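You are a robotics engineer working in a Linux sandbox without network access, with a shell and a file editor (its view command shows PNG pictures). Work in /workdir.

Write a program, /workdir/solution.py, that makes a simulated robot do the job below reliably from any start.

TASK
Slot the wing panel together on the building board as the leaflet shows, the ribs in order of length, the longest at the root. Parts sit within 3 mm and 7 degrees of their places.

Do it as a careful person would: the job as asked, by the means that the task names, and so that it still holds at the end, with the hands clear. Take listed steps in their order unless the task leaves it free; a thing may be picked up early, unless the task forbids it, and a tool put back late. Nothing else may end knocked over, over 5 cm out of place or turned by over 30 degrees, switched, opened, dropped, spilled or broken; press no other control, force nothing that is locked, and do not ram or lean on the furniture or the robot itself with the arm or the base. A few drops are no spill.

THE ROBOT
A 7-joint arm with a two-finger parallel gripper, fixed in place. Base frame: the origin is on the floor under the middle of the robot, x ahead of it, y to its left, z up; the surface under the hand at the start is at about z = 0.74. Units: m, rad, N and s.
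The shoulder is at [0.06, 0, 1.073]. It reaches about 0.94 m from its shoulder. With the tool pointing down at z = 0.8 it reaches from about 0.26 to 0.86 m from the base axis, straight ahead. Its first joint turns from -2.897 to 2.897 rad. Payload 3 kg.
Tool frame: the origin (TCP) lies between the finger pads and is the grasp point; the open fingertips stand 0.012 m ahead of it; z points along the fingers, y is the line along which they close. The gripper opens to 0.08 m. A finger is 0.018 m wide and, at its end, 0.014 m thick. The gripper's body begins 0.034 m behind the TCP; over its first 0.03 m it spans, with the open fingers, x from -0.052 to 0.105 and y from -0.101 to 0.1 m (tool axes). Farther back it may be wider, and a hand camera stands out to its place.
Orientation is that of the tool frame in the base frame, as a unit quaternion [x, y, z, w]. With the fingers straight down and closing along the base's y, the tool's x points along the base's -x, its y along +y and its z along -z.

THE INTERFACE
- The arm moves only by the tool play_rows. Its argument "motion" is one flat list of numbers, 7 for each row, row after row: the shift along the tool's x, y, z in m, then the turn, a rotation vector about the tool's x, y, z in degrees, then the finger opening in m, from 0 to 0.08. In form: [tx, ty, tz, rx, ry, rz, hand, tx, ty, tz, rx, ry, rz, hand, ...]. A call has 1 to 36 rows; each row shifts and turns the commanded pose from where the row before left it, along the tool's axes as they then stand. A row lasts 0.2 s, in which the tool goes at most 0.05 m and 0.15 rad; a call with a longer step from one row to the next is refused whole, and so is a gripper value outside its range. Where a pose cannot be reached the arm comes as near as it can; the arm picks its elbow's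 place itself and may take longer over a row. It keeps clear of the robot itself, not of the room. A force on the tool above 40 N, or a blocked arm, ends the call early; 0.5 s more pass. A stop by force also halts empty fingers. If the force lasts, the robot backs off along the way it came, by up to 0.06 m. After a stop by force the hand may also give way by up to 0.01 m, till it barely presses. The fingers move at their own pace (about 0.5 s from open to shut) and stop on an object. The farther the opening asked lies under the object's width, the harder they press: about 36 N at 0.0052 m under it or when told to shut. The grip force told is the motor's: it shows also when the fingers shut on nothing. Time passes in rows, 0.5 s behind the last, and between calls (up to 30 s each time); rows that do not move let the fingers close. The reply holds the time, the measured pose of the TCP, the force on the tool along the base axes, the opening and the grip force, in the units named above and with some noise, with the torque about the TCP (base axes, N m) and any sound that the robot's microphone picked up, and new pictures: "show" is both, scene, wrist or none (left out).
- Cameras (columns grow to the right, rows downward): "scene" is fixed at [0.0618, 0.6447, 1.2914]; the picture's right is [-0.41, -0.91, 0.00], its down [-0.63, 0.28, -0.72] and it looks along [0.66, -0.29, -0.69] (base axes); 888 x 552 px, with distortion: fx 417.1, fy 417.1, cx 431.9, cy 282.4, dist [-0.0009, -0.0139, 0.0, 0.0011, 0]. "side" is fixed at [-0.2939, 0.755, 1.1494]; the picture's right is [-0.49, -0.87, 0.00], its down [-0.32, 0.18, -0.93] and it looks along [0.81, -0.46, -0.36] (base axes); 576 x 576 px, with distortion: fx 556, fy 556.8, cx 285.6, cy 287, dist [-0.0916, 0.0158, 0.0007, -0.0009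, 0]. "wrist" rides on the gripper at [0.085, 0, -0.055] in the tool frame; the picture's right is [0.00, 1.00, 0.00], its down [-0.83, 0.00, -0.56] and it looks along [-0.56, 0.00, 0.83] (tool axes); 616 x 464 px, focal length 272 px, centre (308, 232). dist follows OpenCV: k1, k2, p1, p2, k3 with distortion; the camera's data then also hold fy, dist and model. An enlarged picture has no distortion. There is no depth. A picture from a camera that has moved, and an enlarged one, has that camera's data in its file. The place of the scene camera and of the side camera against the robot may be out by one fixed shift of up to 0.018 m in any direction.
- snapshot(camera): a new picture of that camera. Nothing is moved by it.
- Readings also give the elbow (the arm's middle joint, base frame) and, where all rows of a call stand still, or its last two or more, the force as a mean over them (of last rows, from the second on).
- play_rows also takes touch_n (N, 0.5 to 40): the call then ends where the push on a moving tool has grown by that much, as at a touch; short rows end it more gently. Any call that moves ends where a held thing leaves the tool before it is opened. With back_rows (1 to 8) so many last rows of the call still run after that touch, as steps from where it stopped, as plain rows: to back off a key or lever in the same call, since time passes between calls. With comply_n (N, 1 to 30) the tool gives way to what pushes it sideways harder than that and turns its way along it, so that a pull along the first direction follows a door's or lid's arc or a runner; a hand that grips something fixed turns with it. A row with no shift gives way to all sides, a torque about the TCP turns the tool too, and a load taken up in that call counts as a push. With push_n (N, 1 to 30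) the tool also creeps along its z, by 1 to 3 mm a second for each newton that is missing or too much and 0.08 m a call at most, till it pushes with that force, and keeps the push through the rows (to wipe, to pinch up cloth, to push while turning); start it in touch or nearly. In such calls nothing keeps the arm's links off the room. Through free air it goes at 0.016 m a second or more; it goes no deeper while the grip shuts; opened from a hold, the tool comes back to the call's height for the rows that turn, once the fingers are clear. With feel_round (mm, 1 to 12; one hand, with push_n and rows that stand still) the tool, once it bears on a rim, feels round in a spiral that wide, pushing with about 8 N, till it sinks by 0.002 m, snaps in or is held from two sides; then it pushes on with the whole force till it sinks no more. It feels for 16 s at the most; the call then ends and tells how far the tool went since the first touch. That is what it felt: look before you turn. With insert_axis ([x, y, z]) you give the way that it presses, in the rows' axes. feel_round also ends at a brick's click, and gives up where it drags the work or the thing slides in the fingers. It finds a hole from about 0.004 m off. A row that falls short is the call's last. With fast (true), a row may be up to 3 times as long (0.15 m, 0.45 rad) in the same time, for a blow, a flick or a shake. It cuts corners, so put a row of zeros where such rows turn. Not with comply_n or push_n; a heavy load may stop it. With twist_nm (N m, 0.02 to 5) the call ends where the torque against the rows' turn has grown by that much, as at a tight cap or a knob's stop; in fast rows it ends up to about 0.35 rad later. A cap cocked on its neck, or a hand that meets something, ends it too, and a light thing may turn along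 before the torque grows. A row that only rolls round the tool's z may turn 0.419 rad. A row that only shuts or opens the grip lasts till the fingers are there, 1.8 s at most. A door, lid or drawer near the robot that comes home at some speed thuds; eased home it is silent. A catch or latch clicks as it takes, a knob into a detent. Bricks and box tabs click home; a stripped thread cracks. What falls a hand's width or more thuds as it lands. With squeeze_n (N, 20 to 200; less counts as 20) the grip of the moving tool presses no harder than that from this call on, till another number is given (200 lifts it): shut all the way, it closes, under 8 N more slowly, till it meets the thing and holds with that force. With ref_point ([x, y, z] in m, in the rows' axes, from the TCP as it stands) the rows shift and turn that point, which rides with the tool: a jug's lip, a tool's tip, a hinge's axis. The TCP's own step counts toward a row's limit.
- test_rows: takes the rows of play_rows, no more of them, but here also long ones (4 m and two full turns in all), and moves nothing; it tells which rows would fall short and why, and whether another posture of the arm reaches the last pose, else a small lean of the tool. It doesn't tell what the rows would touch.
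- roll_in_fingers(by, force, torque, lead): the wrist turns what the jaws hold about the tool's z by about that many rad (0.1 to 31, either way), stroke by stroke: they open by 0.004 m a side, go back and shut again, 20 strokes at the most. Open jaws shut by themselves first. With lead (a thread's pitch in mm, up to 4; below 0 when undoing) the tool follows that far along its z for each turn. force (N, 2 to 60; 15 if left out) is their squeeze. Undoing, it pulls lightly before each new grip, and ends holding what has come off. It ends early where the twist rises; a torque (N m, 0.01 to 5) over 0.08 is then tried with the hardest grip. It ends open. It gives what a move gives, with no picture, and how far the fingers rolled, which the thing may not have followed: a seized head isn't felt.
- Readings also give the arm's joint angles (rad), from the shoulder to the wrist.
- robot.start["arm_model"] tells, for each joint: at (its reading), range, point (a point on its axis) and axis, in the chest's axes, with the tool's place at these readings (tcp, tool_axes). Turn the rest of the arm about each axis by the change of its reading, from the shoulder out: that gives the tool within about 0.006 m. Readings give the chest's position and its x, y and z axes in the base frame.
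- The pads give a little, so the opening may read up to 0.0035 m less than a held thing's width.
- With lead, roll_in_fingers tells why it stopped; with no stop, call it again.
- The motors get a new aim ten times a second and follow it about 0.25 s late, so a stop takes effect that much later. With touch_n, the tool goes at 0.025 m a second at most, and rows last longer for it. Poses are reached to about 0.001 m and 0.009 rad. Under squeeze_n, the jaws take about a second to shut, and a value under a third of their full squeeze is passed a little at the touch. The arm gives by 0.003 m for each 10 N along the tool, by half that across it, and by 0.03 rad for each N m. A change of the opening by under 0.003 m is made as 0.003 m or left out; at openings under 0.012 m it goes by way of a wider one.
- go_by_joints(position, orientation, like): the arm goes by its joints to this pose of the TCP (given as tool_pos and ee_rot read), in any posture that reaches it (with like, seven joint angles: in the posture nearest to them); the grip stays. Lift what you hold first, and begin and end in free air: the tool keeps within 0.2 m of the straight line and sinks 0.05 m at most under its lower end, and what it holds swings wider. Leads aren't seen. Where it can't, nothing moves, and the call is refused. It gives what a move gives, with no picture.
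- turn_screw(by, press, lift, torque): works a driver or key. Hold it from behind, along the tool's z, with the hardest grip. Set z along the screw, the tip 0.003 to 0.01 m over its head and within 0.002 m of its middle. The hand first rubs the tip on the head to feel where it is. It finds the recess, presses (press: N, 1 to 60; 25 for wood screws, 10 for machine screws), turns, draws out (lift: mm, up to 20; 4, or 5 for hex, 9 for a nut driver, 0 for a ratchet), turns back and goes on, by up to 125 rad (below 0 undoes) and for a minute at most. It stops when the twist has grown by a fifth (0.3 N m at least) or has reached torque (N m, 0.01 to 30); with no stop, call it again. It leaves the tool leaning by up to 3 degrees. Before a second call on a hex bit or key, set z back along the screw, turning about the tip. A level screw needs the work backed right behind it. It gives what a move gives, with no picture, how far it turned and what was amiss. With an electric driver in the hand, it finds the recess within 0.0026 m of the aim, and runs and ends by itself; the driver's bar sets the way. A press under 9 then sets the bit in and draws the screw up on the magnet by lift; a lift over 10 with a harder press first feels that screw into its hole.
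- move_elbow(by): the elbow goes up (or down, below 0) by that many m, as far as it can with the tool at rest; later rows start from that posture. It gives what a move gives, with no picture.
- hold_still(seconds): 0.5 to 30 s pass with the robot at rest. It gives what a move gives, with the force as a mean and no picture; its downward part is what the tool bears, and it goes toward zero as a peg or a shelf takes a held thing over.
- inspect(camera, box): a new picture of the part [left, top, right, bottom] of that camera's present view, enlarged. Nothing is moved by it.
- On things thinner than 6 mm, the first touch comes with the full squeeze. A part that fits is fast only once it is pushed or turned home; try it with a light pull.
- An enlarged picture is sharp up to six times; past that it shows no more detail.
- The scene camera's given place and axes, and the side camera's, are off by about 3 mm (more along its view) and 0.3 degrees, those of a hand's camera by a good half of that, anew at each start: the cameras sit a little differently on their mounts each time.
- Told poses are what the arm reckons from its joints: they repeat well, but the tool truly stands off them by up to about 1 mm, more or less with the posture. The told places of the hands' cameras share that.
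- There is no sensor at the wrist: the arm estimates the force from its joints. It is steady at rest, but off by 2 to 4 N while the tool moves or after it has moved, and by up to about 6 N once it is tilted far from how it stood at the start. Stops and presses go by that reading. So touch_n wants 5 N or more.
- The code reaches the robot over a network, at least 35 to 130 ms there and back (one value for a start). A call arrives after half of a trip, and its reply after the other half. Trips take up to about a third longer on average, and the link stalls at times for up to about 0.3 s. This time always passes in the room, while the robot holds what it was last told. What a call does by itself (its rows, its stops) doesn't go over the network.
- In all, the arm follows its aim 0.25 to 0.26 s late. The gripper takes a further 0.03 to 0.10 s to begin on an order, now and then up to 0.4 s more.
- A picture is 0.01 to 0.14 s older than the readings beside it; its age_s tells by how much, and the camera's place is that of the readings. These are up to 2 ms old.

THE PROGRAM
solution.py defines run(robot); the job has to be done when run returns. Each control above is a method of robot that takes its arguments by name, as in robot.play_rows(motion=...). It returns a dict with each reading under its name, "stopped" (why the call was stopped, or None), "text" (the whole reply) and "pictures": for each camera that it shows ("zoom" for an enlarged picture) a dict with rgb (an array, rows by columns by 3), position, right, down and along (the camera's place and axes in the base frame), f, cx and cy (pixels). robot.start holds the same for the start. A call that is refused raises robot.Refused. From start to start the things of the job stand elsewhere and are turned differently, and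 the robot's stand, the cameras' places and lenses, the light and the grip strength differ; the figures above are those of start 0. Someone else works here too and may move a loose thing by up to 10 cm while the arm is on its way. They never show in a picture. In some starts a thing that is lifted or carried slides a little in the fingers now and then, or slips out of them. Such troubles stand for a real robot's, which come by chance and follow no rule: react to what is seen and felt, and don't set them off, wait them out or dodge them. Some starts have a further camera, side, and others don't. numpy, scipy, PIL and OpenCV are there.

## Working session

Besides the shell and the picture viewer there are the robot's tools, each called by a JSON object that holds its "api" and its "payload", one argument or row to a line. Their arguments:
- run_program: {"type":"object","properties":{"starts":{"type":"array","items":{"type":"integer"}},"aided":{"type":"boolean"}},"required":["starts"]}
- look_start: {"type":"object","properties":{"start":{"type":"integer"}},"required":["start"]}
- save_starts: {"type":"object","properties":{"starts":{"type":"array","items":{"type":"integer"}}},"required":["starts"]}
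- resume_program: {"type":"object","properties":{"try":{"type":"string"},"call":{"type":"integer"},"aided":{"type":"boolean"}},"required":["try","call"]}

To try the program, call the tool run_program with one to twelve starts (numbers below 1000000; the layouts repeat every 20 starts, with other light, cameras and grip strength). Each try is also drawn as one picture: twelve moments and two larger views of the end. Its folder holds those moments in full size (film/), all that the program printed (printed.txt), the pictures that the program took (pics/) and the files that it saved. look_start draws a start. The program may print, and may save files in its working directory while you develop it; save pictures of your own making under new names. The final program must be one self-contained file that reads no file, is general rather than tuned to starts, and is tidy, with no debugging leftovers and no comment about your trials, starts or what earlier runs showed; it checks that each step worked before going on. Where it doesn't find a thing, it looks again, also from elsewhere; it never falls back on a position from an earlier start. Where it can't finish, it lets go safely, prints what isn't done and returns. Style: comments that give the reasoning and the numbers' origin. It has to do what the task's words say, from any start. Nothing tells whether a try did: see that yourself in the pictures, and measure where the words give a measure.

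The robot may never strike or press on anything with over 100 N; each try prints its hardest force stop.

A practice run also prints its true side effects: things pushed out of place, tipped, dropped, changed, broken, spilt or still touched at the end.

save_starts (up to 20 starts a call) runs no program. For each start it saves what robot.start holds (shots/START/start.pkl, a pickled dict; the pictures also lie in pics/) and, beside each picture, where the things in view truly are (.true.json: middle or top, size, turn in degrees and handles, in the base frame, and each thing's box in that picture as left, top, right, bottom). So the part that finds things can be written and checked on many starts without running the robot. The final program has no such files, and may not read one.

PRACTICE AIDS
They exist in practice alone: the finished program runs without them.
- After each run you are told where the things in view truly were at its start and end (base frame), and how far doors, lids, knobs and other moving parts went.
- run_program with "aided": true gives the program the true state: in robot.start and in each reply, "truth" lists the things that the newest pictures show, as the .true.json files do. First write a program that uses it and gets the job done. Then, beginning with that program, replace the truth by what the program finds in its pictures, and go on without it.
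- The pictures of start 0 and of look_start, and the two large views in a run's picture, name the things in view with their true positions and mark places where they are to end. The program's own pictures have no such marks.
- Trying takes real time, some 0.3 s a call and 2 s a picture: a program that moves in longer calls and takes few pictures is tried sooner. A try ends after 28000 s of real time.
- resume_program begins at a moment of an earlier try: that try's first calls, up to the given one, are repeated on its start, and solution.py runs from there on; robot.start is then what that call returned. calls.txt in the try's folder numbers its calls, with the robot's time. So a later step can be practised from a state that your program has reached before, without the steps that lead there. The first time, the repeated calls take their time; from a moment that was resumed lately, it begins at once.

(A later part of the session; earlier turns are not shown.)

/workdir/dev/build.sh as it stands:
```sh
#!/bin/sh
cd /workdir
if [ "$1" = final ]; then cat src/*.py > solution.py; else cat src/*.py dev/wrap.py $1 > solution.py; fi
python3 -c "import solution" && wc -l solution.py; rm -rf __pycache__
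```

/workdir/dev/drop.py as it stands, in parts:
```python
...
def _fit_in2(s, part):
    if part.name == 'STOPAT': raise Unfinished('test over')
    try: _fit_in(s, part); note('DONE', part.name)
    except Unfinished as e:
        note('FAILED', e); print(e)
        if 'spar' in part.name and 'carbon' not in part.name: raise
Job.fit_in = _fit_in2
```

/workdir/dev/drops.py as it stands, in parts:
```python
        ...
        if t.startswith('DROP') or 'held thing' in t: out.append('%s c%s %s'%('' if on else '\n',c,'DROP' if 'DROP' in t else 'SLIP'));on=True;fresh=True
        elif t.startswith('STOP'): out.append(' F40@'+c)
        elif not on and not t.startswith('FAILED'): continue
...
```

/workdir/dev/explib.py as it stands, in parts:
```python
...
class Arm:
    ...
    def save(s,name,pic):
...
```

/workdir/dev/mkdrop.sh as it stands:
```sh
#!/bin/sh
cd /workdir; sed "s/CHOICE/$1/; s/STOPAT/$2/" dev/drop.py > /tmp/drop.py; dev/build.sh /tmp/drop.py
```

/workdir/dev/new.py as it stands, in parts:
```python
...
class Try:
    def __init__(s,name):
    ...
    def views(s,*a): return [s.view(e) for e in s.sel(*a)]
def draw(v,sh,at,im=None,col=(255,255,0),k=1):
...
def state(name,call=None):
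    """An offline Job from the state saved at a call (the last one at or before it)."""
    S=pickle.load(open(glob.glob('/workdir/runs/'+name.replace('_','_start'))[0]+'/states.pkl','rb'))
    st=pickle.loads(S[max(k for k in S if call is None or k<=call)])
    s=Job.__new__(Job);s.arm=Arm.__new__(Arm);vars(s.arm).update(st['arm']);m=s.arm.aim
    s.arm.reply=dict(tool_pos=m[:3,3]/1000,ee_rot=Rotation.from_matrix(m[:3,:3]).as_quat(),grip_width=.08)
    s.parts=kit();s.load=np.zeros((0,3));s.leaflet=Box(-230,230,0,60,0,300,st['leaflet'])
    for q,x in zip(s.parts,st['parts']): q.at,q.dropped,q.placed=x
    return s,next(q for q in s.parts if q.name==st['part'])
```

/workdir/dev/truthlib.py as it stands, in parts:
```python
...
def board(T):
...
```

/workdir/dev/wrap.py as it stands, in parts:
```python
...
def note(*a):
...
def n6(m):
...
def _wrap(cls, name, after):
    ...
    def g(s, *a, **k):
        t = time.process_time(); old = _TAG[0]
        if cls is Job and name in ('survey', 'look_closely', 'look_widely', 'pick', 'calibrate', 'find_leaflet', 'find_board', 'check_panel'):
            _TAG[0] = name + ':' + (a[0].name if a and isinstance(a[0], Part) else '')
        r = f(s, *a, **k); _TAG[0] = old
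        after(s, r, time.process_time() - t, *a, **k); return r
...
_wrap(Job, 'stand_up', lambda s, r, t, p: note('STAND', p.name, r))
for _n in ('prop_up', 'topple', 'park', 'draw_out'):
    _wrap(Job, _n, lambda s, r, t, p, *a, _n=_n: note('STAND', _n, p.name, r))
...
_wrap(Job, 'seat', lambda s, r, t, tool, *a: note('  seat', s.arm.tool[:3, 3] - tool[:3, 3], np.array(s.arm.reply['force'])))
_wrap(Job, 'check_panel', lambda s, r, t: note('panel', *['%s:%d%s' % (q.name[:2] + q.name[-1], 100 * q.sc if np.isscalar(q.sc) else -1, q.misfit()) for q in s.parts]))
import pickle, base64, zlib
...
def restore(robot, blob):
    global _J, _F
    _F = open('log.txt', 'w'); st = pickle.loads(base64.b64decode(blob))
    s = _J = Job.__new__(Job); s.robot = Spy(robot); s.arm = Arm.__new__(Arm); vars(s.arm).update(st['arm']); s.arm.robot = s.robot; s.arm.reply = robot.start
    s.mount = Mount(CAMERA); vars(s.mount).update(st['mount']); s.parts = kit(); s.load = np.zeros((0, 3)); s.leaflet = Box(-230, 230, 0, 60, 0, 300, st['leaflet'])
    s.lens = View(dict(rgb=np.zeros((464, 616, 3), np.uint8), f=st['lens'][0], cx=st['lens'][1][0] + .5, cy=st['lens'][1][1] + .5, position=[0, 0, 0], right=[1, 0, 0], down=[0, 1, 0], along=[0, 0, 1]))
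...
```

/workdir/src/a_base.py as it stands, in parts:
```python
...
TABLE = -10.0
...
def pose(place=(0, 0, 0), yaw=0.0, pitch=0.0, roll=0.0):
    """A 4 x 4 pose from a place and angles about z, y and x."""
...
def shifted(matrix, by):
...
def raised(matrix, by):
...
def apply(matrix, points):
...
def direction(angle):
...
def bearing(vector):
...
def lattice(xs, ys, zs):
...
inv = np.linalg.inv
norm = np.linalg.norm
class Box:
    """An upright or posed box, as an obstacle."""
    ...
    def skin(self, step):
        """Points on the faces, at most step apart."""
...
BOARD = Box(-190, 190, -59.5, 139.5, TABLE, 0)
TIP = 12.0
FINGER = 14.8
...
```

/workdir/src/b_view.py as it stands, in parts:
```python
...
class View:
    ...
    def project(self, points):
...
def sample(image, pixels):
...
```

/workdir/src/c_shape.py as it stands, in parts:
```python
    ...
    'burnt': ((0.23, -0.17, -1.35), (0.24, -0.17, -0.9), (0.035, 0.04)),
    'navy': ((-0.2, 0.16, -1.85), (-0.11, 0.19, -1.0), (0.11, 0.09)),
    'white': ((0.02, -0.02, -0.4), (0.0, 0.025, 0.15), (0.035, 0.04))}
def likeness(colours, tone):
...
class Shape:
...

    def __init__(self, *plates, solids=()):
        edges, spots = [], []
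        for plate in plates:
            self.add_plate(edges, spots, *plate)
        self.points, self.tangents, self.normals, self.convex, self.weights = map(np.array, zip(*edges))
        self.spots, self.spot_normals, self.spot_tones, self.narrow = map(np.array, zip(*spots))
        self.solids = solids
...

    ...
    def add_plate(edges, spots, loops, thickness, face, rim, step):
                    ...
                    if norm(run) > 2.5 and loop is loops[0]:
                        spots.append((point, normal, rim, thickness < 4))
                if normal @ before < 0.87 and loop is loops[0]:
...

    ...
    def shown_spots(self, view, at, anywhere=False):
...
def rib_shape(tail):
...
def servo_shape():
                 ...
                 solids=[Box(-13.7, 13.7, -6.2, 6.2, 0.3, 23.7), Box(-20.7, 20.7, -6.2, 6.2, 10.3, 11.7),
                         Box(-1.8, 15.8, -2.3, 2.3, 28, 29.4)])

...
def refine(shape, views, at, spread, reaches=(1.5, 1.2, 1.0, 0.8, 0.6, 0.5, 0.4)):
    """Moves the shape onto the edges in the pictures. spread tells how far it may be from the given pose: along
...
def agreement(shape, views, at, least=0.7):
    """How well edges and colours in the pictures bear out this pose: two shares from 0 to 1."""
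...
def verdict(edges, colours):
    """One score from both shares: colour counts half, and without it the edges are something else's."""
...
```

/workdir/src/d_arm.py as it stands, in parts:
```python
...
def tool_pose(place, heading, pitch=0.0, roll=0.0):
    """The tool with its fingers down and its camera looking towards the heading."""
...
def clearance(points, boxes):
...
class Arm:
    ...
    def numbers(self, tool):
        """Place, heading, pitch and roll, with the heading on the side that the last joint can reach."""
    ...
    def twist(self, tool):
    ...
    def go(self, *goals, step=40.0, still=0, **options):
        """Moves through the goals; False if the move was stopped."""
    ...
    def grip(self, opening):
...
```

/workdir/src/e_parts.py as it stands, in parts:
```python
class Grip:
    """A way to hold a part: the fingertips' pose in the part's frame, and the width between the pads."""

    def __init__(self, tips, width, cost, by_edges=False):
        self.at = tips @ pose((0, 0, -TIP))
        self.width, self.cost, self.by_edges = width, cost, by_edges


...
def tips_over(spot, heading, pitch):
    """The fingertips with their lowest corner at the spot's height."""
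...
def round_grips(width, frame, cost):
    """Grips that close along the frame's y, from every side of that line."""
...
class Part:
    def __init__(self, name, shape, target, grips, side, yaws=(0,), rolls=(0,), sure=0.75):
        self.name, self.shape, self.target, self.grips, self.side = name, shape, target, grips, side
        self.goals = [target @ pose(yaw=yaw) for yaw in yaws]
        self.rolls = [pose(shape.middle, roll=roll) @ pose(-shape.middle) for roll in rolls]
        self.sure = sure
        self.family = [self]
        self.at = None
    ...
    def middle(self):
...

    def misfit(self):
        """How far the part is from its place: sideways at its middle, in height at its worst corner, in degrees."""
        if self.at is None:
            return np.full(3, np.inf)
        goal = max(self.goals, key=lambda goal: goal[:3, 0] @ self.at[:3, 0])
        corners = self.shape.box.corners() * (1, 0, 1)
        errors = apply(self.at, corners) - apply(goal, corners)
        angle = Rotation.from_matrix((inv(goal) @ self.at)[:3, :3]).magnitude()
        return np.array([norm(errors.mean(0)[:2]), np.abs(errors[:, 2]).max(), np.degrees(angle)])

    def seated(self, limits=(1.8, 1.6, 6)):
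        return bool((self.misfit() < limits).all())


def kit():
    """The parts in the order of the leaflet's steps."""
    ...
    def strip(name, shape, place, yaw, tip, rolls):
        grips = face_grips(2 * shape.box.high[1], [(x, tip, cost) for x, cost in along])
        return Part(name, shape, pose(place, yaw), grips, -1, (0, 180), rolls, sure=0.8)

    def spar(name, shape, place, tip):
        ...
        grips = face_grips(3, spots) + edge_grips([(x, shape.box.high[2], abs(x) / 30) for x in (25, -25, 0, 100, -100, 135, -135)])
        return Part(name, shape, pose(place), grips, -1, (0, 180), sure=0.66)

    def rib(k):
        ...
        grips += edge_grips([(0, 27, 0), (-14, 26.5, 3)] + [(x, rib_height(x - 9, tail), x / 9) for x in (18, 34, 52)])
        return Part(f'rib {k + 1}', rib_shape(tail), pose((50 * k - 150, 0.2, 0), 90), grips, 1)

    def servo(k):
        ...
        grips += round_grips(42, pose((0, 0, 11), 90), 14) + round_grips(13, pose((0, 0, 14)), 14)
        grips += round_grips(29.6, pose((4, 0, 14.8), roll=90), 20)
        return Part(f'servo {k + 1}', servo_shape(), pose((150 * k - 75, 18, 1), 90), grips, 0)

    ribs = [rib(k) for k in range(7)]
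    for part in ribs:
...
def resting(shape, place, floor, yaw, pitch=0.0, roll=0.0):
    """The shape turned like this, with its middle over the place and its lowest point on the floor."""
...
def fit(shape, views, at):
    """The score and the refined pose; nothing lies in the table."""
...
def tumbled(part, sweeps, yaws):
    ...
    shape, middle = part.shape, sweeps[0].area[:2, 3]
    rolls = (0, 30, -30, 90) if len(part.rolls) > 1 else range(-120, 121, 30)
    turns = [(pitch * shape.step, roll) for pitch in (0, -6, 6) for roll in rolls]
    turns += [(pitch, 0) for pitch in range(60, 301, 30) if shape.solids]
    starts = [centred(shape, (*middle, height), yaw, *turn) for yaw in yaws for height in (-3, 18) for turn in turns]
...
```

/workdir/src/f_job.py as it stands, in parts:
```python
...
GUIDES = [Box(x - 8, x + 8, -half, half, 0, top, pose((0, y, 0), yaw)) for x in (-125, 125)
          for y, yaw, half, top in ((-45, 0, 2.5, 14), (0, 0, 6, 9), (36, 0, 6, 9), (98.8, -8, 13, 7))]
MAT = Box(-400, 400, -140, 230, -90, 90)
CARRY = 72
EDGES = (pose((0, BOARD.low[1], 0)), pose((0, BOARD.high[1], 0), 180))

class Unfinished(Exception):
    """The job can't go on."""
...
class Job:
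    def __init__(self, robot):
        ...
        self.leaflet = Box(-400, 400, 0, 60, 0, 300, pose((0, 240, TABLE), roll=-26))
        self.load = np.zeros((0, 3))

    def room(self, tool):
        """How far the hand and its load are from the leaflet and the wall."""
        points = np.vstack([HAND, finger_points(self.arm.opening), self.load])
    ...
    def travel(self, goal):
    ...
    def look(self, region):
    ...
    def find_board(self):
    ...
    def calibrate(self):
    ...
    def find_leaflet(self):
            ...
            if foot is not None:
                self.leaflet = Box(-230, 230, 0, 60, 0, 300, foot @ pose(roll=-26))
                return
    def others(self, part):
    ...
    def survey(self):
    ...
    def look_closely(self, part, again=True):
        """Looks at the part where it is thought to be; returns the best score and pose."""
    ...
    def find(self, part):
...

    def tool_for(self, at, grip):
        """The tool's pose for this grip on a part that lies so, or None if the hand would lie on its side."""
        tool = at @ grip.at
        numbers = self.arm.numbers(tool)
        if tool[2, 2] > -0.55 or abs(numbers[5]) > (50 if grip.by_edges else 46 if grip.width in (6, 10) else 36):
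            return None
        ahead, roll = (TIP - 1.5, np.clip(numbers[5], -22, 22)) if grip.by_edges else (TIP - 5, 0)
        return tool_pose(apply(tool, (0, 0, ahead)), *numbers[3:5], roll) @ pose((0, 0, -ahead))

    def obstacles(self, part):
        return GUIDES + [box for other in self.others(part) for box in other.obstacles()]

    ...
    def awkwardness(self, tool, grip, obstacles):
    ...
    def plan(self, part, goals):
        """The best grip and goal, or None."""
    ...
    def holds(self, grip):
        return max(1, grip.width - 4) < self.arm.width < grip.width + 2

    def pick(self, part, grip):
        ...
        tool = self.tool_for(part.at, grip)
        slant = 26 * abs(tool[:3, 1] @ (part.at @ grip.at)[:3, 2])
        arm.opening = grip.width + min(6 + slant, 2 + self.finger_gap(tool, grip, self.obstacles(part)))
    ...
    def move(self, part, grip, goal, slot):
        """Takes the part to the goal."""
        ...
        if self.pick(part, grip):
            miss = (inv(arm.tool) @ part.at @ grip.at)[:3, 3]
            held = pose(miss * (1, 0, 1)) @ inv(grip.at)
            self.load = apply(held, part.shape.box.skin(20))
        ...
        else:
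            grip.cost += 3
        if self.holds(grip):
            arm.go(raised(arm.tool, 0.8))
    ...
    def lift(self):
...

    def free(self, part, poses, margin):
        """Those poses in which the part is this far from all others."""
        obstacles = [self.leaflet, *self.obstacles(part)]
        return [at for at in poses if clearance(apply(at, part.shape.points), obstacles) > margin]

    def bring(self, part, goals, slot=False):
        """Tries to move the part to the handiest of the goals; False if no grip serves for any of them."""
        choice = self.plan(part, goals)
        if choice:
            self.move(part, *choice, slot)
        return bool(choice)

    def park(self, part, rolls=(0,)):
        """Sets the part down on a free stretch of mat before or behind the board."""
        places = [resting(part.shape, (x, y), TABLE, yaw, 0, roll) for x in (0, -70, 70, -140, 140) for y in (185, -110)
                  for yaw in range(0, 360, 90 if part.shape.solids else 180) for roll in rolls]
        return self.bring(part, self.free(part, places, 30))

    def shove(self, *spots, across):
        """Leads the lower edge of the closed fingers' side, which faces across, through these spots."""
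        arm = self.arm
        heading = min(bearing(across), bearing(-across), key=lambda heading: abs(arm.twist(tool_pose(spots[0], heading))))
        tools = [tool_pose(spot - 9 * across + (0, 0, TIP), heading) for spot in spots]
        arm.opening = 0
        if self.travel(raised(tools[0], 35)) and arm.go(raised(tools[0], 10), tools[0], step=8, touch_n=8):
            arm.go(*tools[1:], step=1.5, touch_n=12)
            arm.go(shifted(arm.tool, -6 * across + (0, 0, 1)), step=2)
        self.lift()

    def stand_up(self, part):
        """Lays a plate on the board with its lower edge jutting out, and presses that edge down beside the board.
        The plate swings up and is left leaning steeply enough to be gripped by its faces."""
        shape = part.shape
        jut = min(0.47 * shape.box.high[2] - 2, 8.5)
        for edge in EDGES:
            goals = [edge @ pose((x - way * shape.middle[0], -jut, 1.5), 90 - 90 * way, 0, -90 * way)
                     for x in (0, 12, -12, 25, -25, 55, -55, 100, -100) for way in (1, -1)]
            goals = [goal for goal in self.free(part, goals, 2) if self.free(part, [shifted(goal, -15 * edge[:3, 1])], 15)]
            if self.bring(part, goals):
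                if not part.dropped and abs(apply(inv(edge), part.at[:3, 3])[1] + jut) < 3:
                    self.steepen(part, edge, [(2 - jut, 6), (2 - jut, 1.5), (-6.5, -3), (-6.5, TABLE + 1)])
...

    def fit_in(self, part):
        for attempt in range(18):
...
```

View /tmp/m.png

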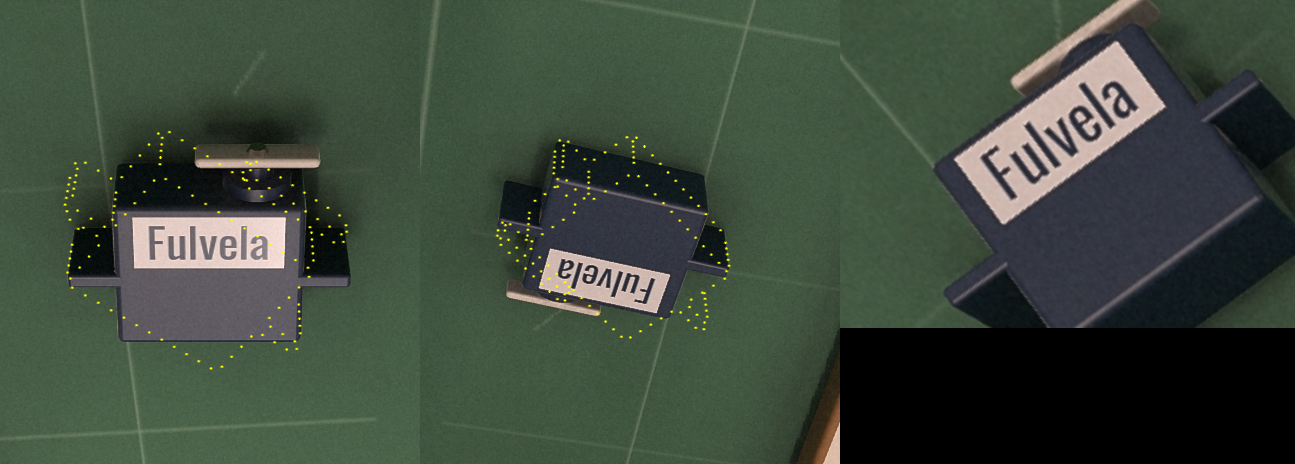

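```bash
cd /workdir; cat > /tmp/t.py <<'E'
from dev.new import *
T=Try('024_3');p=kit()[10];sh=p.shape
V=T.views('',300,303);R=[]
for roll in (90,-90):
    for yaw in range(0,360,10):
        at=refine(sh,V,resting(sh,(-90,-100),TABLE,yaw,0,roll),(5,5,3,4,4,10),(3,3,2,2,1.5,1.5,1.2,1,.8,.6,.5,.4));R.append((agreement(sh,V,at),at))
a,at=max(R,key=lambda r:r[0][0]);print(n6(at))
for lo,hi in ((290,293),(296,298),(300,303)):
    V=T.views('',lo,hi);b=refine(sh,V,at,(5,5,3,2,2,5));a=agreement(sh,V,b);print(np.round(a,2).tolist(),verdict(*a))
    for v in V:
        s=sh.shown_spots(v,b)
        for tone in ('navy','white'):
            sp=apply(b,sh.spots[s&(sh.spot_tones==tone)])
            if len(sp): c=sample(v.colours,v.project(sp[None]))[0];print('  ',tone,len(c),'%.2f %.2f %.2f'%tuple(np.median(c,axis=0)),round(float(likeness(c,tone).mean()),2))
ims=[draw(v,sh,at) for v in V]
side=1 if at[2,1]>0 else -1
g=lattice(np.arange(-25,25,.1),[6.5*side],np.arange(33,-3,-.1));f=sample(V[1].rgb,V[1].project(apply(at,g)).reshape(500,-1,2)).transpose(1,0,2)
f=np.pad(f,((0,464-f.shape[0]),(0,0),(0,0)));Image.fromarray(np.hstack([f,ims[0][:,100:520],ims[1][:,100:520]])[:400]).save('/tmp/m.png');print(side)
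E
python3 /tmp/t.py
```

```text
[-105.6 -101.5   -0.5  -94.     0.   -98.5]
[0.21, 0.22] 0.3230179211950592
   navy 44 -0.30 0.01 -0.92 0.24
   navy 20 -0.29 -0.08 -0.82 0.18
[0.2, 0.21] 0.30674571251945937
   navy 44 -0.12 0.09 -0.68 0.26
   white 8 0.01 0.08 -0.03 0.17
   navy 44 -0.29 0.01 -0.99 0.24
[0.37, 0.0] 0.0004514159432332838
   navy 38 -0.10 0.08 -0.73 0.2
   white 8 -0.08 0.16 -0.77 0.0
   navy 37 -0.34 0.16 -1.14 0.28
   white 1 -0.17 0.28 -1.23 0.0
-1
```

View /tmp/m.png

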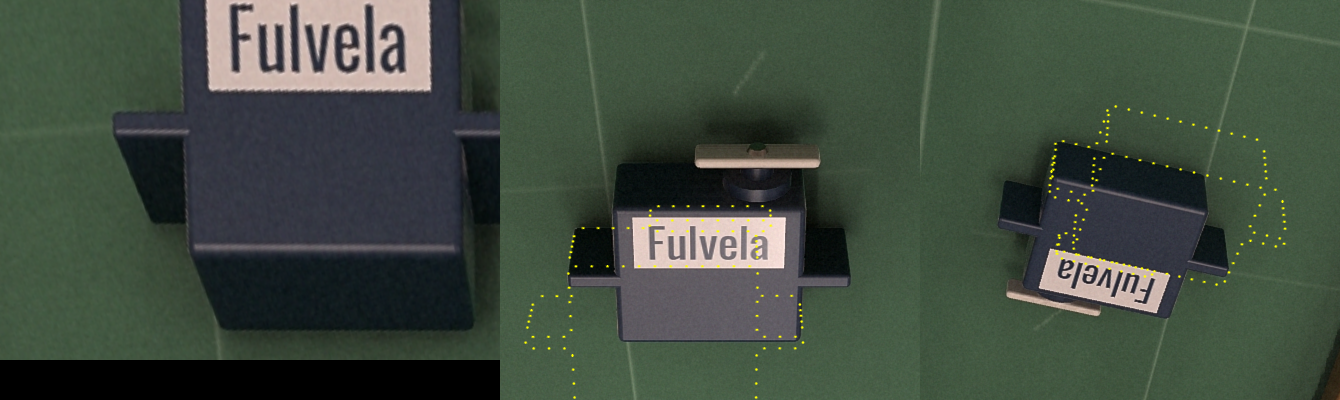

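```bash
cd /workdir; sed -i 's/(-90,-100)/(-80.6,-111.7)/; s/range(0,360,10)/(-94,86)/' /tmp/t.py; python3 /tmp/t.py; python3 -c "
from PIL import Image
Image.open('/tmp/m.png').crop((0,0,920,400)).save('/tmp/m.png')"
```

```text
[ -95.3 -109.2   -4.6  -93.9    0.2  -89.1]
[0.53, 0.03] 0.07111102082763933
   navy 44 -0.17 0.09 -1.38 0.33
   white 8 -0.07 -0.06 -0.99 0.0
   navy 20 -0.03 0.11 -0.42 0.22
[0.47, 0.12] 0.31746705946165565
   navy 44 -0.17 0.10 -1.26 0.37
   white 8 -0.06 -0.03 -0.65 0.04
   navy 28 -0.17 0.10 -1.15 0.36
[0.85, 0.04] 0.16056251529902457
   navy 38 -0.11 0.10 -0.75 0.29
   white 8 -0.09 -0.07 -1.00 0.01
   navy 37 -0.18 0.18 -1.20 0.25
   white 1 -0.07 0.02 -1.06 0.0
-1
```

View /tmp/m.png

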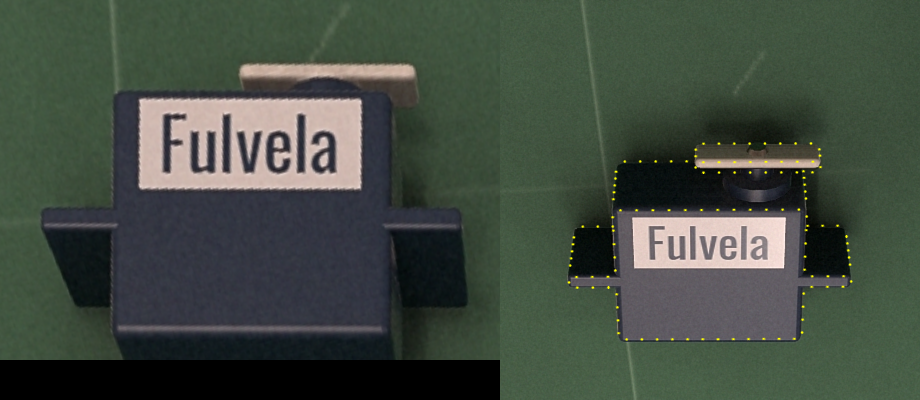

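```bash
cd /workdir; grep -h panel runs/024_start1/log.txt runs/024_start4/log.txt runs/014_start3[135]/log.txt | sed 's/  */ /g; s/\[ /[/g; s/ \]/]/g' | cut -c18-330
```

```text
 tre:104[0.4 0.4 0.5] brr:11[0.3 1.2 4.3] par:71[0.5 0.5 0.2] ri1:55[0.3 1.3 2.9] ri2:50[0.2 1.3 2.2] ri3:54[0.3 0.7 2.4] ri4:60[0.7 1.4 1.] ri5:58[0.6 1. 0.8] ri6:59[0.2 0.6 1.1] ri7:60[0.1 1. 1.9] se1:60[65.2 25.2 90.7] se2:81[1.1 0.4 1.] lee:89[0.4 0.7 2.2] car:90[0.6 1. 2.4]
 tre:104[0.4 0.3 0.2] brr:11[0.6 1.6 1.7] par:66[0.5 0.3 0.] ri1:64[1. 0.9 6.8] ri2:56[0.7 0.5 5.] ri3:59[0.9 0.9 3.4] ri4:61[0.8 0.4 0.4] ri5:59[1. 1.3 2.5] ri6:59[0.5 1. 0.5] ri7:57[0.4 1.1 1.5] se1:28[6. 29.9 142.6] se2:81[0.1 0.9 1.6] lee:78[2. 2.2 2.1] car:94[0.5 0.2 0.6]
 tre:105[0.5 0.5 1.2] brr:29[0.2 1.3 0.6] par:67[0.4 0.2 0.1] ri1:73[0.4 0.8 3.2] ri2:65[0.4 0.7 3.] ri3:75[0.3 0.7 1.1] ri4:93[0.2 1.5 1.] ri5:79[0.4 0.7 1.3] ri6:74[0.5 0.2 0.6] ri7:74[0.4 0.5 1.6] se1:78[0.9 0.9 1.2] se2:80[0.2 0.4 0.7] lee:95[0.2 0.5 0.3] car:95[0.3 0.4 2.6]
 tre:97[0.5 0.6 0.4] brr:30[0.7 0.7 2.5] par:57[0.2 0.7 0.2] ri1:74[0.6 1.3 2.5] ri2:69[0.5 1.6 2.] ri3:69[0.5 1.7 1.3] ri4:88[0.5 1.2 1.] ri5:72[0.1 0.6 0.7] ri6:71[0.5 0.8 1.4] ri7:73[0.7 1.1 2.2] se1:79[0.3 0.7 1.] se2:78[0.9 0.2 0.9] lee:90[0.8 1. 1.6] car:90[0.1 0.9 0.3]
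 tre:84[0.3 0.2 0.4] brr:44[0.1 1.3 0.6] par:50[0. 0.4 0.5] ri1:64[1.1 0.9 3.4] ri2:66[1. 0.8 2.6] ri3:61[0.1 1.2 1.] ri4:91[0.4 1.4 1.1] ri5:65[0.3 0.5 1.1] ri6:68[0.3 0.9 2.] ri7:74[0.4 1. 2.2] se1:75[0.6 0.5 0.7] se2:79[1.2 0.6 1.] lee:86[1. 1. 2.9] car:85[0.7 0.7 1.]
```

```bash
cd /workdir; python3 - <<'E'
from dev.ed import sub
sub('c',"'navy': ((-0.2, 0.16, -1.85), (-0.11, 0.19, -1.0), (0.11, 0.09))","'navy': ((-0.2, 0.17, -1.85), (-0.05, 0.15, -0.5), (0.11, 0.09))")
sub('c',"thickness < 4))","thickness < 6))")
sub('c',"def __init__(self, *plates, solids=()):","def __init__(self, *plates, solids=(), label=None):")
sub('c',"        self.points, self.tangents,","        spots = [spot for spot in spots if label is None or label.distance(np.array(spot[0])) > 0]\n        self.points, self.tangents,")
sub('c',"Box(-1.8, 15.8, -2.3, 2.3, 28, 29.4)])","Box(-1.8, 15.8, -2.3, 2.3, 28, 29.4)],\n                 label=Box(-12.5, 12.5, -7, 7, 13, 23.5))")
sub('e','''    def __init__(self, tips, width, cost, by_edges=False):
        self.at = tips @ pose((0, 0, -TIP))
        self.width, self.cost, self.by_edges = width, cost, by_edges
''','''    def __init__(self, tips, width, cost, by_edges=False, skew=0):
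        self.at = tips @ pose((0, 0, -TIP))
        self.approach = pose(yaw=skew) @ self.at
        self.width, self.cost, self.by_edges = width, cost, by_edges
''')
sub('e','''        grips += round_grips(29.6, pose((4, 0, 14.8), roll=90), 20)
''','''        grips += round_grips(29.6, pose((4, 0, 14.8), roll=90), 20)
        grips += [Grip(tips_over((0, 0, 11), flip, pitch), 13, 25, skew=skew)
                  for skew in (-40, -20, 20, 40) for flip in (0, 180) for pitch in (-30, -40, -48)]
''')
sub('e','''    def misfit(self):
        """How far the part is from its place: sideways at its middle, in height at its worst corner, in degrees."""
        if self.at is None:
            return np.full(3, np.inf)
        goal = max(self.goals, key=lambda goal: goal[:3, 0] @ self.at[:3, 0])
        corners = self.shape.box.corners() * (1, 0, 1)
        errors = apply(self.at, corners) - apply(goal, corners)
        angle = Rotation.from_matrix((inv(goal) @ self.at)[:3, :3]).magnitude()
        return np.array([norm(errors.mean(0)[:2]), np.abs(errors[:, 2]).max(), np.degrees(angle)])

    def seated(self, limits=(1.8, 1.6, 6)):
        return bool((self.misfit() < limits).all())
''','''    def misfit(self, at):
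        """How far this pose is from the part's place: sideways at its middle, in height at its worst corner, in degrees."""
        goal = max(self.goals, key=lambda goal: goal[:3, 0] @ at[:3, 0])
        corners = self.shape.box.corners() * (1, 0, 1)
        errors = apply(at, corners) - apply(goal, corners)
        angle = Rotation.from_matrix((inv(goal) @ at)[:3, :3]).magnitude()
        return np.array([norm(errors.mean(0)[:2]), np.abs(errors[:, 2]).max(), np.degrees(angle)])

    def seated(self, at, limits):
        return bool((self.misfit(at) < limits).all())
''')
sub('e',"    def __init__(self, name, shape, target, grips, side, yaws=(0,), rolls=(0,), sure=0.75):\n        self.name, self.shape, self.target, self.grips, self.side = name, shape, target, grips, side",
 "    def __init__(self, name, kind, shape, target, grips, yaws=(0,), rolls=(0,)):\n        self.name, self.kind, self.shape, self.target, self.grips = name, kind, shape, target, grips")
sub('e',"        self.sure = sure\n","        self.sure = {'strip': 0.8, 'spar': 0.66}.get(kind, 0.75)\n        self.side = {'rib': 1, 'servo': 0}.get(kind, -1)\n")
sub('e',"Part(name, shape, pose(place, yaw), grips, -1, (0, 180), rolls, sure=0.8)","Part(name, 'strip', shape, pose(place, yaw), grips, (0, 180), rolls)")
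sub('e',"Part(name, shape, pose(place), grips, -1, (0, 180), sure=0.66)","Part(name, 'spar', shape, pose(place), grips, (0, 180))")
sub('e',"Part(f'rib {k + 1}', rib_shape(tail), pose((50 * k - 150, 0.2, 0), 90), grips, 1)","Part(f'rib {k + 1}', 'rib', rib_shape(tail), pose((50 * k - 150, 0.2, 0), 90), grips)")
sub('e',"Part(f'servo {k + 1}', servo_shape(), pose((150 * k - 75, 18, 1), 90), grips, 0)","Part(f'servo {k + 1}', 'servo', servo_shape(), pose((150 * k - 75, 18, 1), 90), grips)")
sub('e',"if len(part.rolls) > 1 else range","if part.kind == 'strip' else range")
sub('e',"range(60, 301, 30) if shape.solids]","range(60, 301, 30) if part.kind == 'servo']")
sub('f',"Box(-230, 230, 0, 60, 0, 300, foot","Box(-213, 213, 0, 60, 0, 300, foot")
sub('f',"        self.load = np.zeros((0, 3))\n\n    def room","        self.load = np.zeros((0, 3))\n        self.fixtures = list(GUIDES)\n\n    def room")
sub('f',"return GUIDES + [box","return self.fixtures + [box")
s=open('src/f_job.py').read()
i,j=s.index('    def tool_for(self'),s.index('    def obstacles(self')
s=s[:i]+'''    def tool_for(self, at, grip):
        """The tool's pose for this grip on a part that lies so, or None if the part is tilted too far for it."""
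        tool = at @ grip.approach
        heading, pitch, roll = self.arm.numbers(tool)[3:]
        if tool[2, 2] > -0.55 or abs(roll) > (46 if grip.by_edges or grip.width <= 10 else 36):
            return None
        ahead = TIP - (1.5 if grip.by_edges else 5)
        sink = grip.width / 2 * abs(tool[2, 1]) if grip.by_edges else 0
        return tool_pose(apply(tool, (0, 0, ahead)) - (0, 0, sink), heading, pitch) @ pose((0, 0, -ahead))

'''+s[j:]
i=s.index('    def free(self')
s=s[:i]+'''    def free(self, part, poses, margin):
        """Those poses in which the part is this far from everything else."""
        obstacles = [self.leaflet, *self.obstacles(part)]
        return [at for at in poses if clearance(apply(at, part.shape.points), obstacles) > margin]

    def bring(self, part, goals, slot=False):
        """Tries to move the part to the handiest of the goals; False if no grip serves for any of them."""
        choice = self.plan(part, goals)
        if choice:
            self.move(part, *choice, slot)
        return bool(choice)

    def park(self, part, rolls=(0,)):
        """Sets the part down on a free stretch of mat before or behind the board."""
        places = [resting(part.shape, (x, y), TABLE, yaw, 0, roll) for x in (0, -70, 70, -140, 140) for y in (200, -120)
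                  for yaw in range(0, 360, 90 if part.kind == 'servo' else 180) for roll in rolls]
        return self.bring(part, self.free(part, places, 22))

    def shove(self, *spots, across):
        """Leads the lower edge of the closed fingers' side, which faces across, through these spots."""
        arm = self.arm
        heading = min(bearing(across), bearing(-across), key=lambda heading: abs(arm.twist(tool_pose(spots[0], heading))))
        tools = [tool_pose(spot - 9 * across + (0, 0, TIP), heading) for spot in spots]
        arm.opening = 0
        if self.travel(raised(tools[0], 35)) and arm.go(raised(tools[0], 10), tools[0], step=8, touch_n=8):
            arm.go(*tools[1:], step=1.5, touch_n=12)
            arm.go(shifted(arm.tool, -6 * across + (0, 0, 1)), step=2)
        else:
            self.fixtures.append(Box(-9, 9, -FINGER, FINGER, TIP, TIP + 30, arm.tool))
        self.lift()

    def push(self, part, heading, length):
        """Pushes the part by the edge that is hindmost on this way; False if the fingers have no free lane."""
        way = direction(heading)
        points = apply(part.at, part.shape.points)
        back = points[points @ way < (points @ way).min() + 2]
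        start = pose((*back.mean(0)[:2], max(back[:, 2].min(), TABLE) + 1), heading)
        breadth = int(np.ptp(back @ start[:3, 1]) / 2) + 13
        fences = [self.leaflet, BOARD, *self.obstacles(part)]
        for aside in sorted(range(-breadth, breadth + 1, 4), key=abs):
            lane = start @ pose((0, aside, 0))
            if clearance(Box(-23, length + 3.5, -15, 15, 0, 20, lane).skin(7), fences) > 0.5:
                self.shove(*apply(lane, [(-5, 0, 0), (length, 0, 0)]), across=way)
                part.at, part.dropped = shifted(part.at, length * way), True
                return True
        return False

    def stand_up(self, part):
        """Lays a plate on the board with its lower edge jutting out, and presses that edge down beside the board.
        The plate swings up and is left leaning steeply enough to be gripped by its faces."""
        shape = part.shape
        jut = min(0.47 * shape.box.high[2] - 2, 8.5)
        for edge in EDGES:
            goals = [edge @ pose((x - way * shape.middle[0], -jut, 1.5), 90 - 90 * way, 0, -90 * way)
                     for x in (0, 12, -12, 25, -25, 55, -55, 100, -100) for way in (1, -1)]
            goals = [goal for goal in self.free(part, goals, 2) if self.free(part, [shifted(goal, -15 * edge[:3, 1])], 12)]
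            if self.bring(part, goals):
                at = inv(edge) @ part.at
                if not part.dropped and abs(at[1, 3] + jut) < 3:
                    path = [(2 - jut, 6), (2 - jut, 1.5), (-6.5, -3), (-6.5, TABLE + 1), (-5.5, TABLE + 1)]
                    self.shove(*apply(edge, [(apply(at, shape.middle / 2)[0], y, z) for y, z in path]), across=edge[:3, 1])
                    part.at = edge @ pose((at[0, 3], -6, TABLE), roll=-25) @ pose(yaw=0 if at[0, 0] > 0 else 180)
                return True
        return False

    def steepen(self, part):
        """Pushes the foot of a leaning plate towards what it leans on."""
        lean = part.at[:3, 2] * part.shape.box.high[2]
        return part.at[2, 2] > 0.35 and any(self.push(part, bearing(lean), share * norm(lean[:2])) for share in (0.55, 0.4, 0.25))

    def prop_up(self, part):
        """Leans a fallen servo against an edge of the board, as far upright as the hand can turn it in one go."""
        for slant in (25, 35, 45):
            foot = pose((0, TABLE * np.tan(np.radians(slant)) - 0.5, TABLE), roll=-slant) @ pose((0, -6.5, 0))
            goals = [edge @ pose((x, 0, 0)) @ foot @ pose(yaw=yaw)
                     for edge in EDGES for x in (25, -25, 75, -75, 160, -160) for yaw in (0, 180)]
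            if part.at[2, 2] < np.cos(np.radians(slant + 10)) and self.bring(part, self.free(part, goals, 8)):
                return True
        return False

    def topple(self, part):
        """Tips a strip that stands on its narrow side, by a push near its top towards the roomier side."""
        across = direction(bearing(part.at[:3, 0]) + 90)
        obstacles = self.obstacles(part)
        way = max((across, -across), key=lambda way: clearance(part.middle[None] - 25 * way, obstacles))
        self.shove(*(part.middle + (0, 0, 2) + reach * way for reach in (-12, 8)), across=way)
        part.dropped = True
        return True

    def set_aside(self, part):
        """One step towards having the part upright on the open mat."""
        if self.park(part):
            return True
        if part.at[2, 2] > 0.8:
            return False
        if part.kind == 'strip':
            return self.topple(part)
        if part.kind == 'servo':
            return self.prop_up(part) or self.park(part, (90, -90))
        if abs(part.at[2, 1]) > 0.99:
            return self.stand_up(part)
        return self.steepen(part) or self.park(part, (90, -90))

    def grippable(self, part, at):
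        obstacles = self.obstacles(part)
        picks = ((self.tool_for(at, grip), grip) for grip in part.grips)
        return any(tool is not None and self.awkwardness(tool, grip, obstacles) < np.inf for tool, grip in picks)

    def draw_out(self, part):
        """Pushes a part that has no room for the fingers beside it to where it has, by the shortest free way."""
        fences = [self.leaflet, BOARD, *self.obstacles(part)]
        points = apply(part.at, part.shape.points)
        room = min(clearance(points, fences), 2) - 1
        for length, turn in product((25, 45, 80, 120, 160, 200), (0, 180, 90, 270)):
            heading = bearing(part.at[:3, 0]) + turn
            by = length * direction(heading)
            if (all(clearance(points + share * by, fences) > room for share in (0.3, 0.6, 1))
                    and MAT.distance(part.middle + by) < 0 and self.grippable(part, shifted(part.at, 0.8 * by))
                    and self.push(part, heading, length)):
                return True
        return False

    def clear_away(self, part, points, margin, kinds=()):
        """Sets aside the part nearest to the points, if within the margin: a loose one, or a placed one of these kinds."""
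        near = [(clearance(points, other.obstacles()), other) for other in self.others(part)
                if not other.placed or other.kind in kinds]
        for distance, other in sorted(near, key=lambda pair: pair[0]):
            if distance < margin:
                self.find(other)
                if self.set_aside(other):
                    other.placed = False
                    self.find(other)
                    return True
        return False

    def make_room(self, part):
        """Frees a part that can't be gripped, or else the board's far edge, which is needed to turn it upright."""
        points = apply(part.at, part.shape.points)
        in_panel = PANEL.distance(part.middle) < 0
        if self.clear_away(part, points, 30, ('rib',) if part.kind == 'servo' and in_panel else ()):
            return True
        if self.grippable(part, part.at) and self.clear_away(part, lattice(range(-130, 230, 10), [155], [0]), 22):
            return True
        return self.draw_out(part)

    def fit_in(self, part):
        for attempt in range(18):
            self.find(part)
            part.placed = part.seated(part.at, SNUG if attempt < 7 else TOLERATED)
            if part.placed:
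                return
            taken_out = [other for other in self.parts[:self.parts.index(part)] if not other.placed]
            if taken_out and PANEL.distance(part.middle) > 10:
                for other in taken_out:
                    self.fit_in(other)
            elif not (self.clear_away(part, apply(part.target, part.shape.points), 3) and not taken_out
                      or not taken_out and self.bring(part, part.goals, slot=True)
                      or self.set_aside(part) or self.make_room(part)):
                raise Unfinished(f'the {part.name} cannot be gripped where it lies')
        raise Unfinished(f'the {part.name} does not go into its place')

    def check(self, parts):
        views = self.look(PANEL)
        for part in parts:
            score, at = fit(part.shape, views, part.at)
            if part.kind != 'spar' and not (score > 0.4 and part.seated(at, TOLERATED)):
                score, at = self.look_closely(part)
                part.placed = at is not None and part.seated(at, TOLERATED)
        return all(part.placed for part in parts)

    def build(self):
        self.find_board()
        self.calibrate()
        self.find_leaflet()
        self.survey()
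        for parts in (self.parts[:-2], self.parts):
            for _ in range(3):
                for part in parts:
                    if not part.placed:
                        self.fit_in(part)
                if self.check(parts):
                    break
            else:
                raise Unfinished('the parts do not stay in their places')

    def let_go(self):
        arm = self.arm
        if len(self.load):
            arm.go(raised(arm.tool, -150), step=4, touch_n=8)
            arm.grip(min(arm.width + 6, 80))
        self.lift()


def run(robot):
    job = Job(robot)
    try:
        job.build()
    except (Unfinished, robot.Refused) as reason:
        job.let_go()
        print(f'Stopped: {reason}. Not in place:', ', '.join(part.name for part in job.parts if not part.placed))
'''
open('src/f_job.py','w').write(s)
sub('f',"""            elif not (self.clear_away(part, apply(part.target, part.shape.points), 3) and not taken_out
                      or not taken_out and self.bring(part, part.goals, slot=True)
                      or self.set_aside(part) or self.make_room(part)):""","""            elif not (not taken_out and self.slot_in(part) or self.set_aside(part) or self.make_room(part)):""")
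sub('f',"    def fit_in(self, part):","""    def slot_in(self, part):
        return self.clear_away(part, apply(part.target, part.shape.points), 3) or self.bring(part, part.goals, slot=True)

    def fit_in(self, part):""")
sub('f',"CARRY = 72\n","PANEL = Box(-175, 175, -50, 135, 0, 32)\nSNUG, TOLERATED = (1.8, 1.6, 6), (2.6, 2.4, 7)\nCARRY = 72\n")
sub('f',"return max(1, grip.width - 4) < self.arm.width < grip.width + 2","return max(1, 0.6 * grip.width if grip.by_edges else grip.width - 4) < self.arm.width < grip.width + 2")
sub('f',"slant = 26 * abs(tool[:3, 1] @ (part.at @ grip.at)[:3, 2])","slant = 0 if grip.by_edges else 26 * norm(np.cross(tool[:3, 1], (part.at @ grip.at)[:3, 1]))")
sub('f',"miss = (inv(arm.tool) @ part.at @ grip.at)[:3, 3]\n            held = pose(miss * (1, 0, 1))","miss = (inv(arm.tool) @ part.at @ grip.approach)[:3, 3]\n            held = pose(miss * (1, 0, not grip.by_edges))")
sub('f',"""            grip.cost += 3
""","""            for other in part.grips:
                other.cost += 4 * (other.width == grip.width and norm(other.at[:3, 3] - grip.at[:3, 3]) < 9)
""")
w='dev/wrap.py'
s=open(w).read()
i=s.index("_wrap(Job, 'check_panel'");j=s.index('\n',i)
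s=s[:i]+"_wrap(Job, 'check', lambda s, r, t, parts: note('panel' if r else 'CHECKFAIL', [q.name for q in parts if not q.placed]))"+s[j:]
s=s.replace("'check_panel'):","'check'):").replace("'park', 'draw_out'","'park', 'draw_out', 'steepen'").replace("s.load = np.zeros((0, 3));","s.load = np.zeros((0, 3)); s.fixtures = list(GUIDES);").replace('Box(-230, 230','Box(-213, 213')
open(w,'w').write(s)
s=open('dev/new.py').read().replace("s.load=np.zeros((0,3));","s.load=np.zeros((0,3));s.fixtures=list(GUIDES);").replace('Box(-230,230','Box(-213,213');open('dev/new.py','w').write(s)
s=open('dev/drops.py').read().replace("'draw_out')","'draw_out','steepen')").replace("elif t.startswith('STOP')","elif t.startswith('CHECKFAIL'): out.append('\\n c%s %s'%(c,t))\n        elif t.startswith('STOP')");open('dev/drops.py','w').write(s)
s=open('dev/drop.py').read().replace("if 'spar' in part.name and 'carbon' not in part.name: raise","raise");open('dev/drop.py','w').write(s)
E
cat > /tmp/t.py <<'E'
from dev.new import *
import warnings;warnings.simplefilter('ignore')
def fake(j):
    j.move=lambda p,g,goal,slot: print('   move',p.name,g.width,'cost %.0f'%g.cost,j.arm.numbers(j.tool_for(p.at,g)),n6(goal))
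    j.shove=lambda *s,across: print('   shove',s[0],s[-1]); j.find=lambda p: None
for name,call,at in (('024_2',620,(408.8,268.6,-10,-151.8,0,0)),('024_4',372,(-71,21,24,101,0,-138)),('024_1',380,(-9,60,6,101,1,-91)),('024_3',215,(210,-10,-9,90,0,-61)),('024_2',200,(286,155,-3,94,0,-72)),('024_0',130,None),('024_5',400,None),('024_3',290,(-95.3,-109.2,-3.6,-93.9,0,-89))):
    j,p=state(name,call);fake(j)
    if name=='024_5': p=j.parts[1]
    if at: p.at=pose(at[:3],*at[3:])
    t=time.time();print(name,p.name,n6(p.at));print('  ',j.slot_in(p) and 'slot' or j.set_aside(p) and 'aside' or j.make_room(p) and 'room','%.1f s'%(time.time()-t))
T=Try('024_3');p=kit()[10]
for lo,hi in ((290,293),(296,298),(300,303)): print('%.2f'%fit(p.shape,T.views('',lo,hi),pose((-95.3,-109.2,-4.6),-93.9,0,-89))[0])
E
python3 /tmp/t.py
```

```text
024_2 servo 1 [ 408.8  268.6  -10.  -151.8    0.     0. ]
   move servo 1 13 cost 12 [404.8 266.5   9.4 208.2  40.    0. ] [-140. -120.  -10.  180.    0.    0.]
   aside 0.1 s
024_4 servo 1 [ -71.   21.   24.  101.    0. -138.]
   move rib 2 3 cost 6 [-100.1  -17.1   24.9   89.7   -7.9    0. ] [  30.8 -120.   -10.   180.     0.     0. ]
   room 0.9 s
024_1 servo 1 [ -9.  60.   6. 101.   1. -91.]
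   move rib 4 3 cost 0 [ 0.4 19.  22.5 90.   0.1  0. ] [ 23.8 200.  -10.  180.    0.    0. ]
   room 0.8 s
024_3 rib 5 [210. -10.  -9.  90.   0. -61.]
   shove [215.   11.9  -9. ] [197.   11.9  -9. ]
   aside 0.1 s
024_2 rib 2 [286. 155.  -3.  94.   0. -72.]
   move rib 2 27 cost 0 [273.2 154.1   7.5  94.   -0.    0. ] [ 109.2 -133.5   -8.5    0.     0.   -90. ]
   aside 0.2 s
024_0 brown spar [-349.4  110.2    4.4   91.1   -2.2  -89.2]
   move servo 1 13 cost 0 [ 99.3 170.2  15.4  59.4  -0.2   0. ] [ 70. 200. -10. -90.   0.   0.]
   room 0.5 s
024_5 brown spar [ -2.1 -62.7   1.4  40.9   0.  -89.6]
   move leading edge 10.0 cost 10 [-246.2 -109.3    3.8  179.9   15.     0. ] [-70. 200. -10. 180.   0.   0.]
   room 0.9 s
024_3 servo 1 [ -95.3 -109.2   -3.6  -93.9    0.   -89. ]
   move servo 1 42 cost 13 [ -80.9 -110.2    6.5  176.1  -19.     0. ] [-160.   -70.6   -7.3    0.     0.   -25. ]
   aside 0.7 s
0.79
0.71
1.06
```

```bash
cd /workdir; python3 - <<'E'
from dev.ed import sub
a="""        if self.clear_away(part, points, 30, ('rib',) if part.kind == 'servo' and in_panel else ()):
            return True
"""
b="""        if self.grippable(part, part.at) and self.clear_away(part, lattice(range(-130, 230, 10), [155], [0]), 22):
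            return True
"""
sub('f',a+b,b+a)
E
dev/mkdrop.sh "n < 2 and 'servo' in name or n < 1 and (name[:3] in ('bro', 'pal') or rng.random() < 0.2)" "leading edge"
```

```text
1555 solution.py
```

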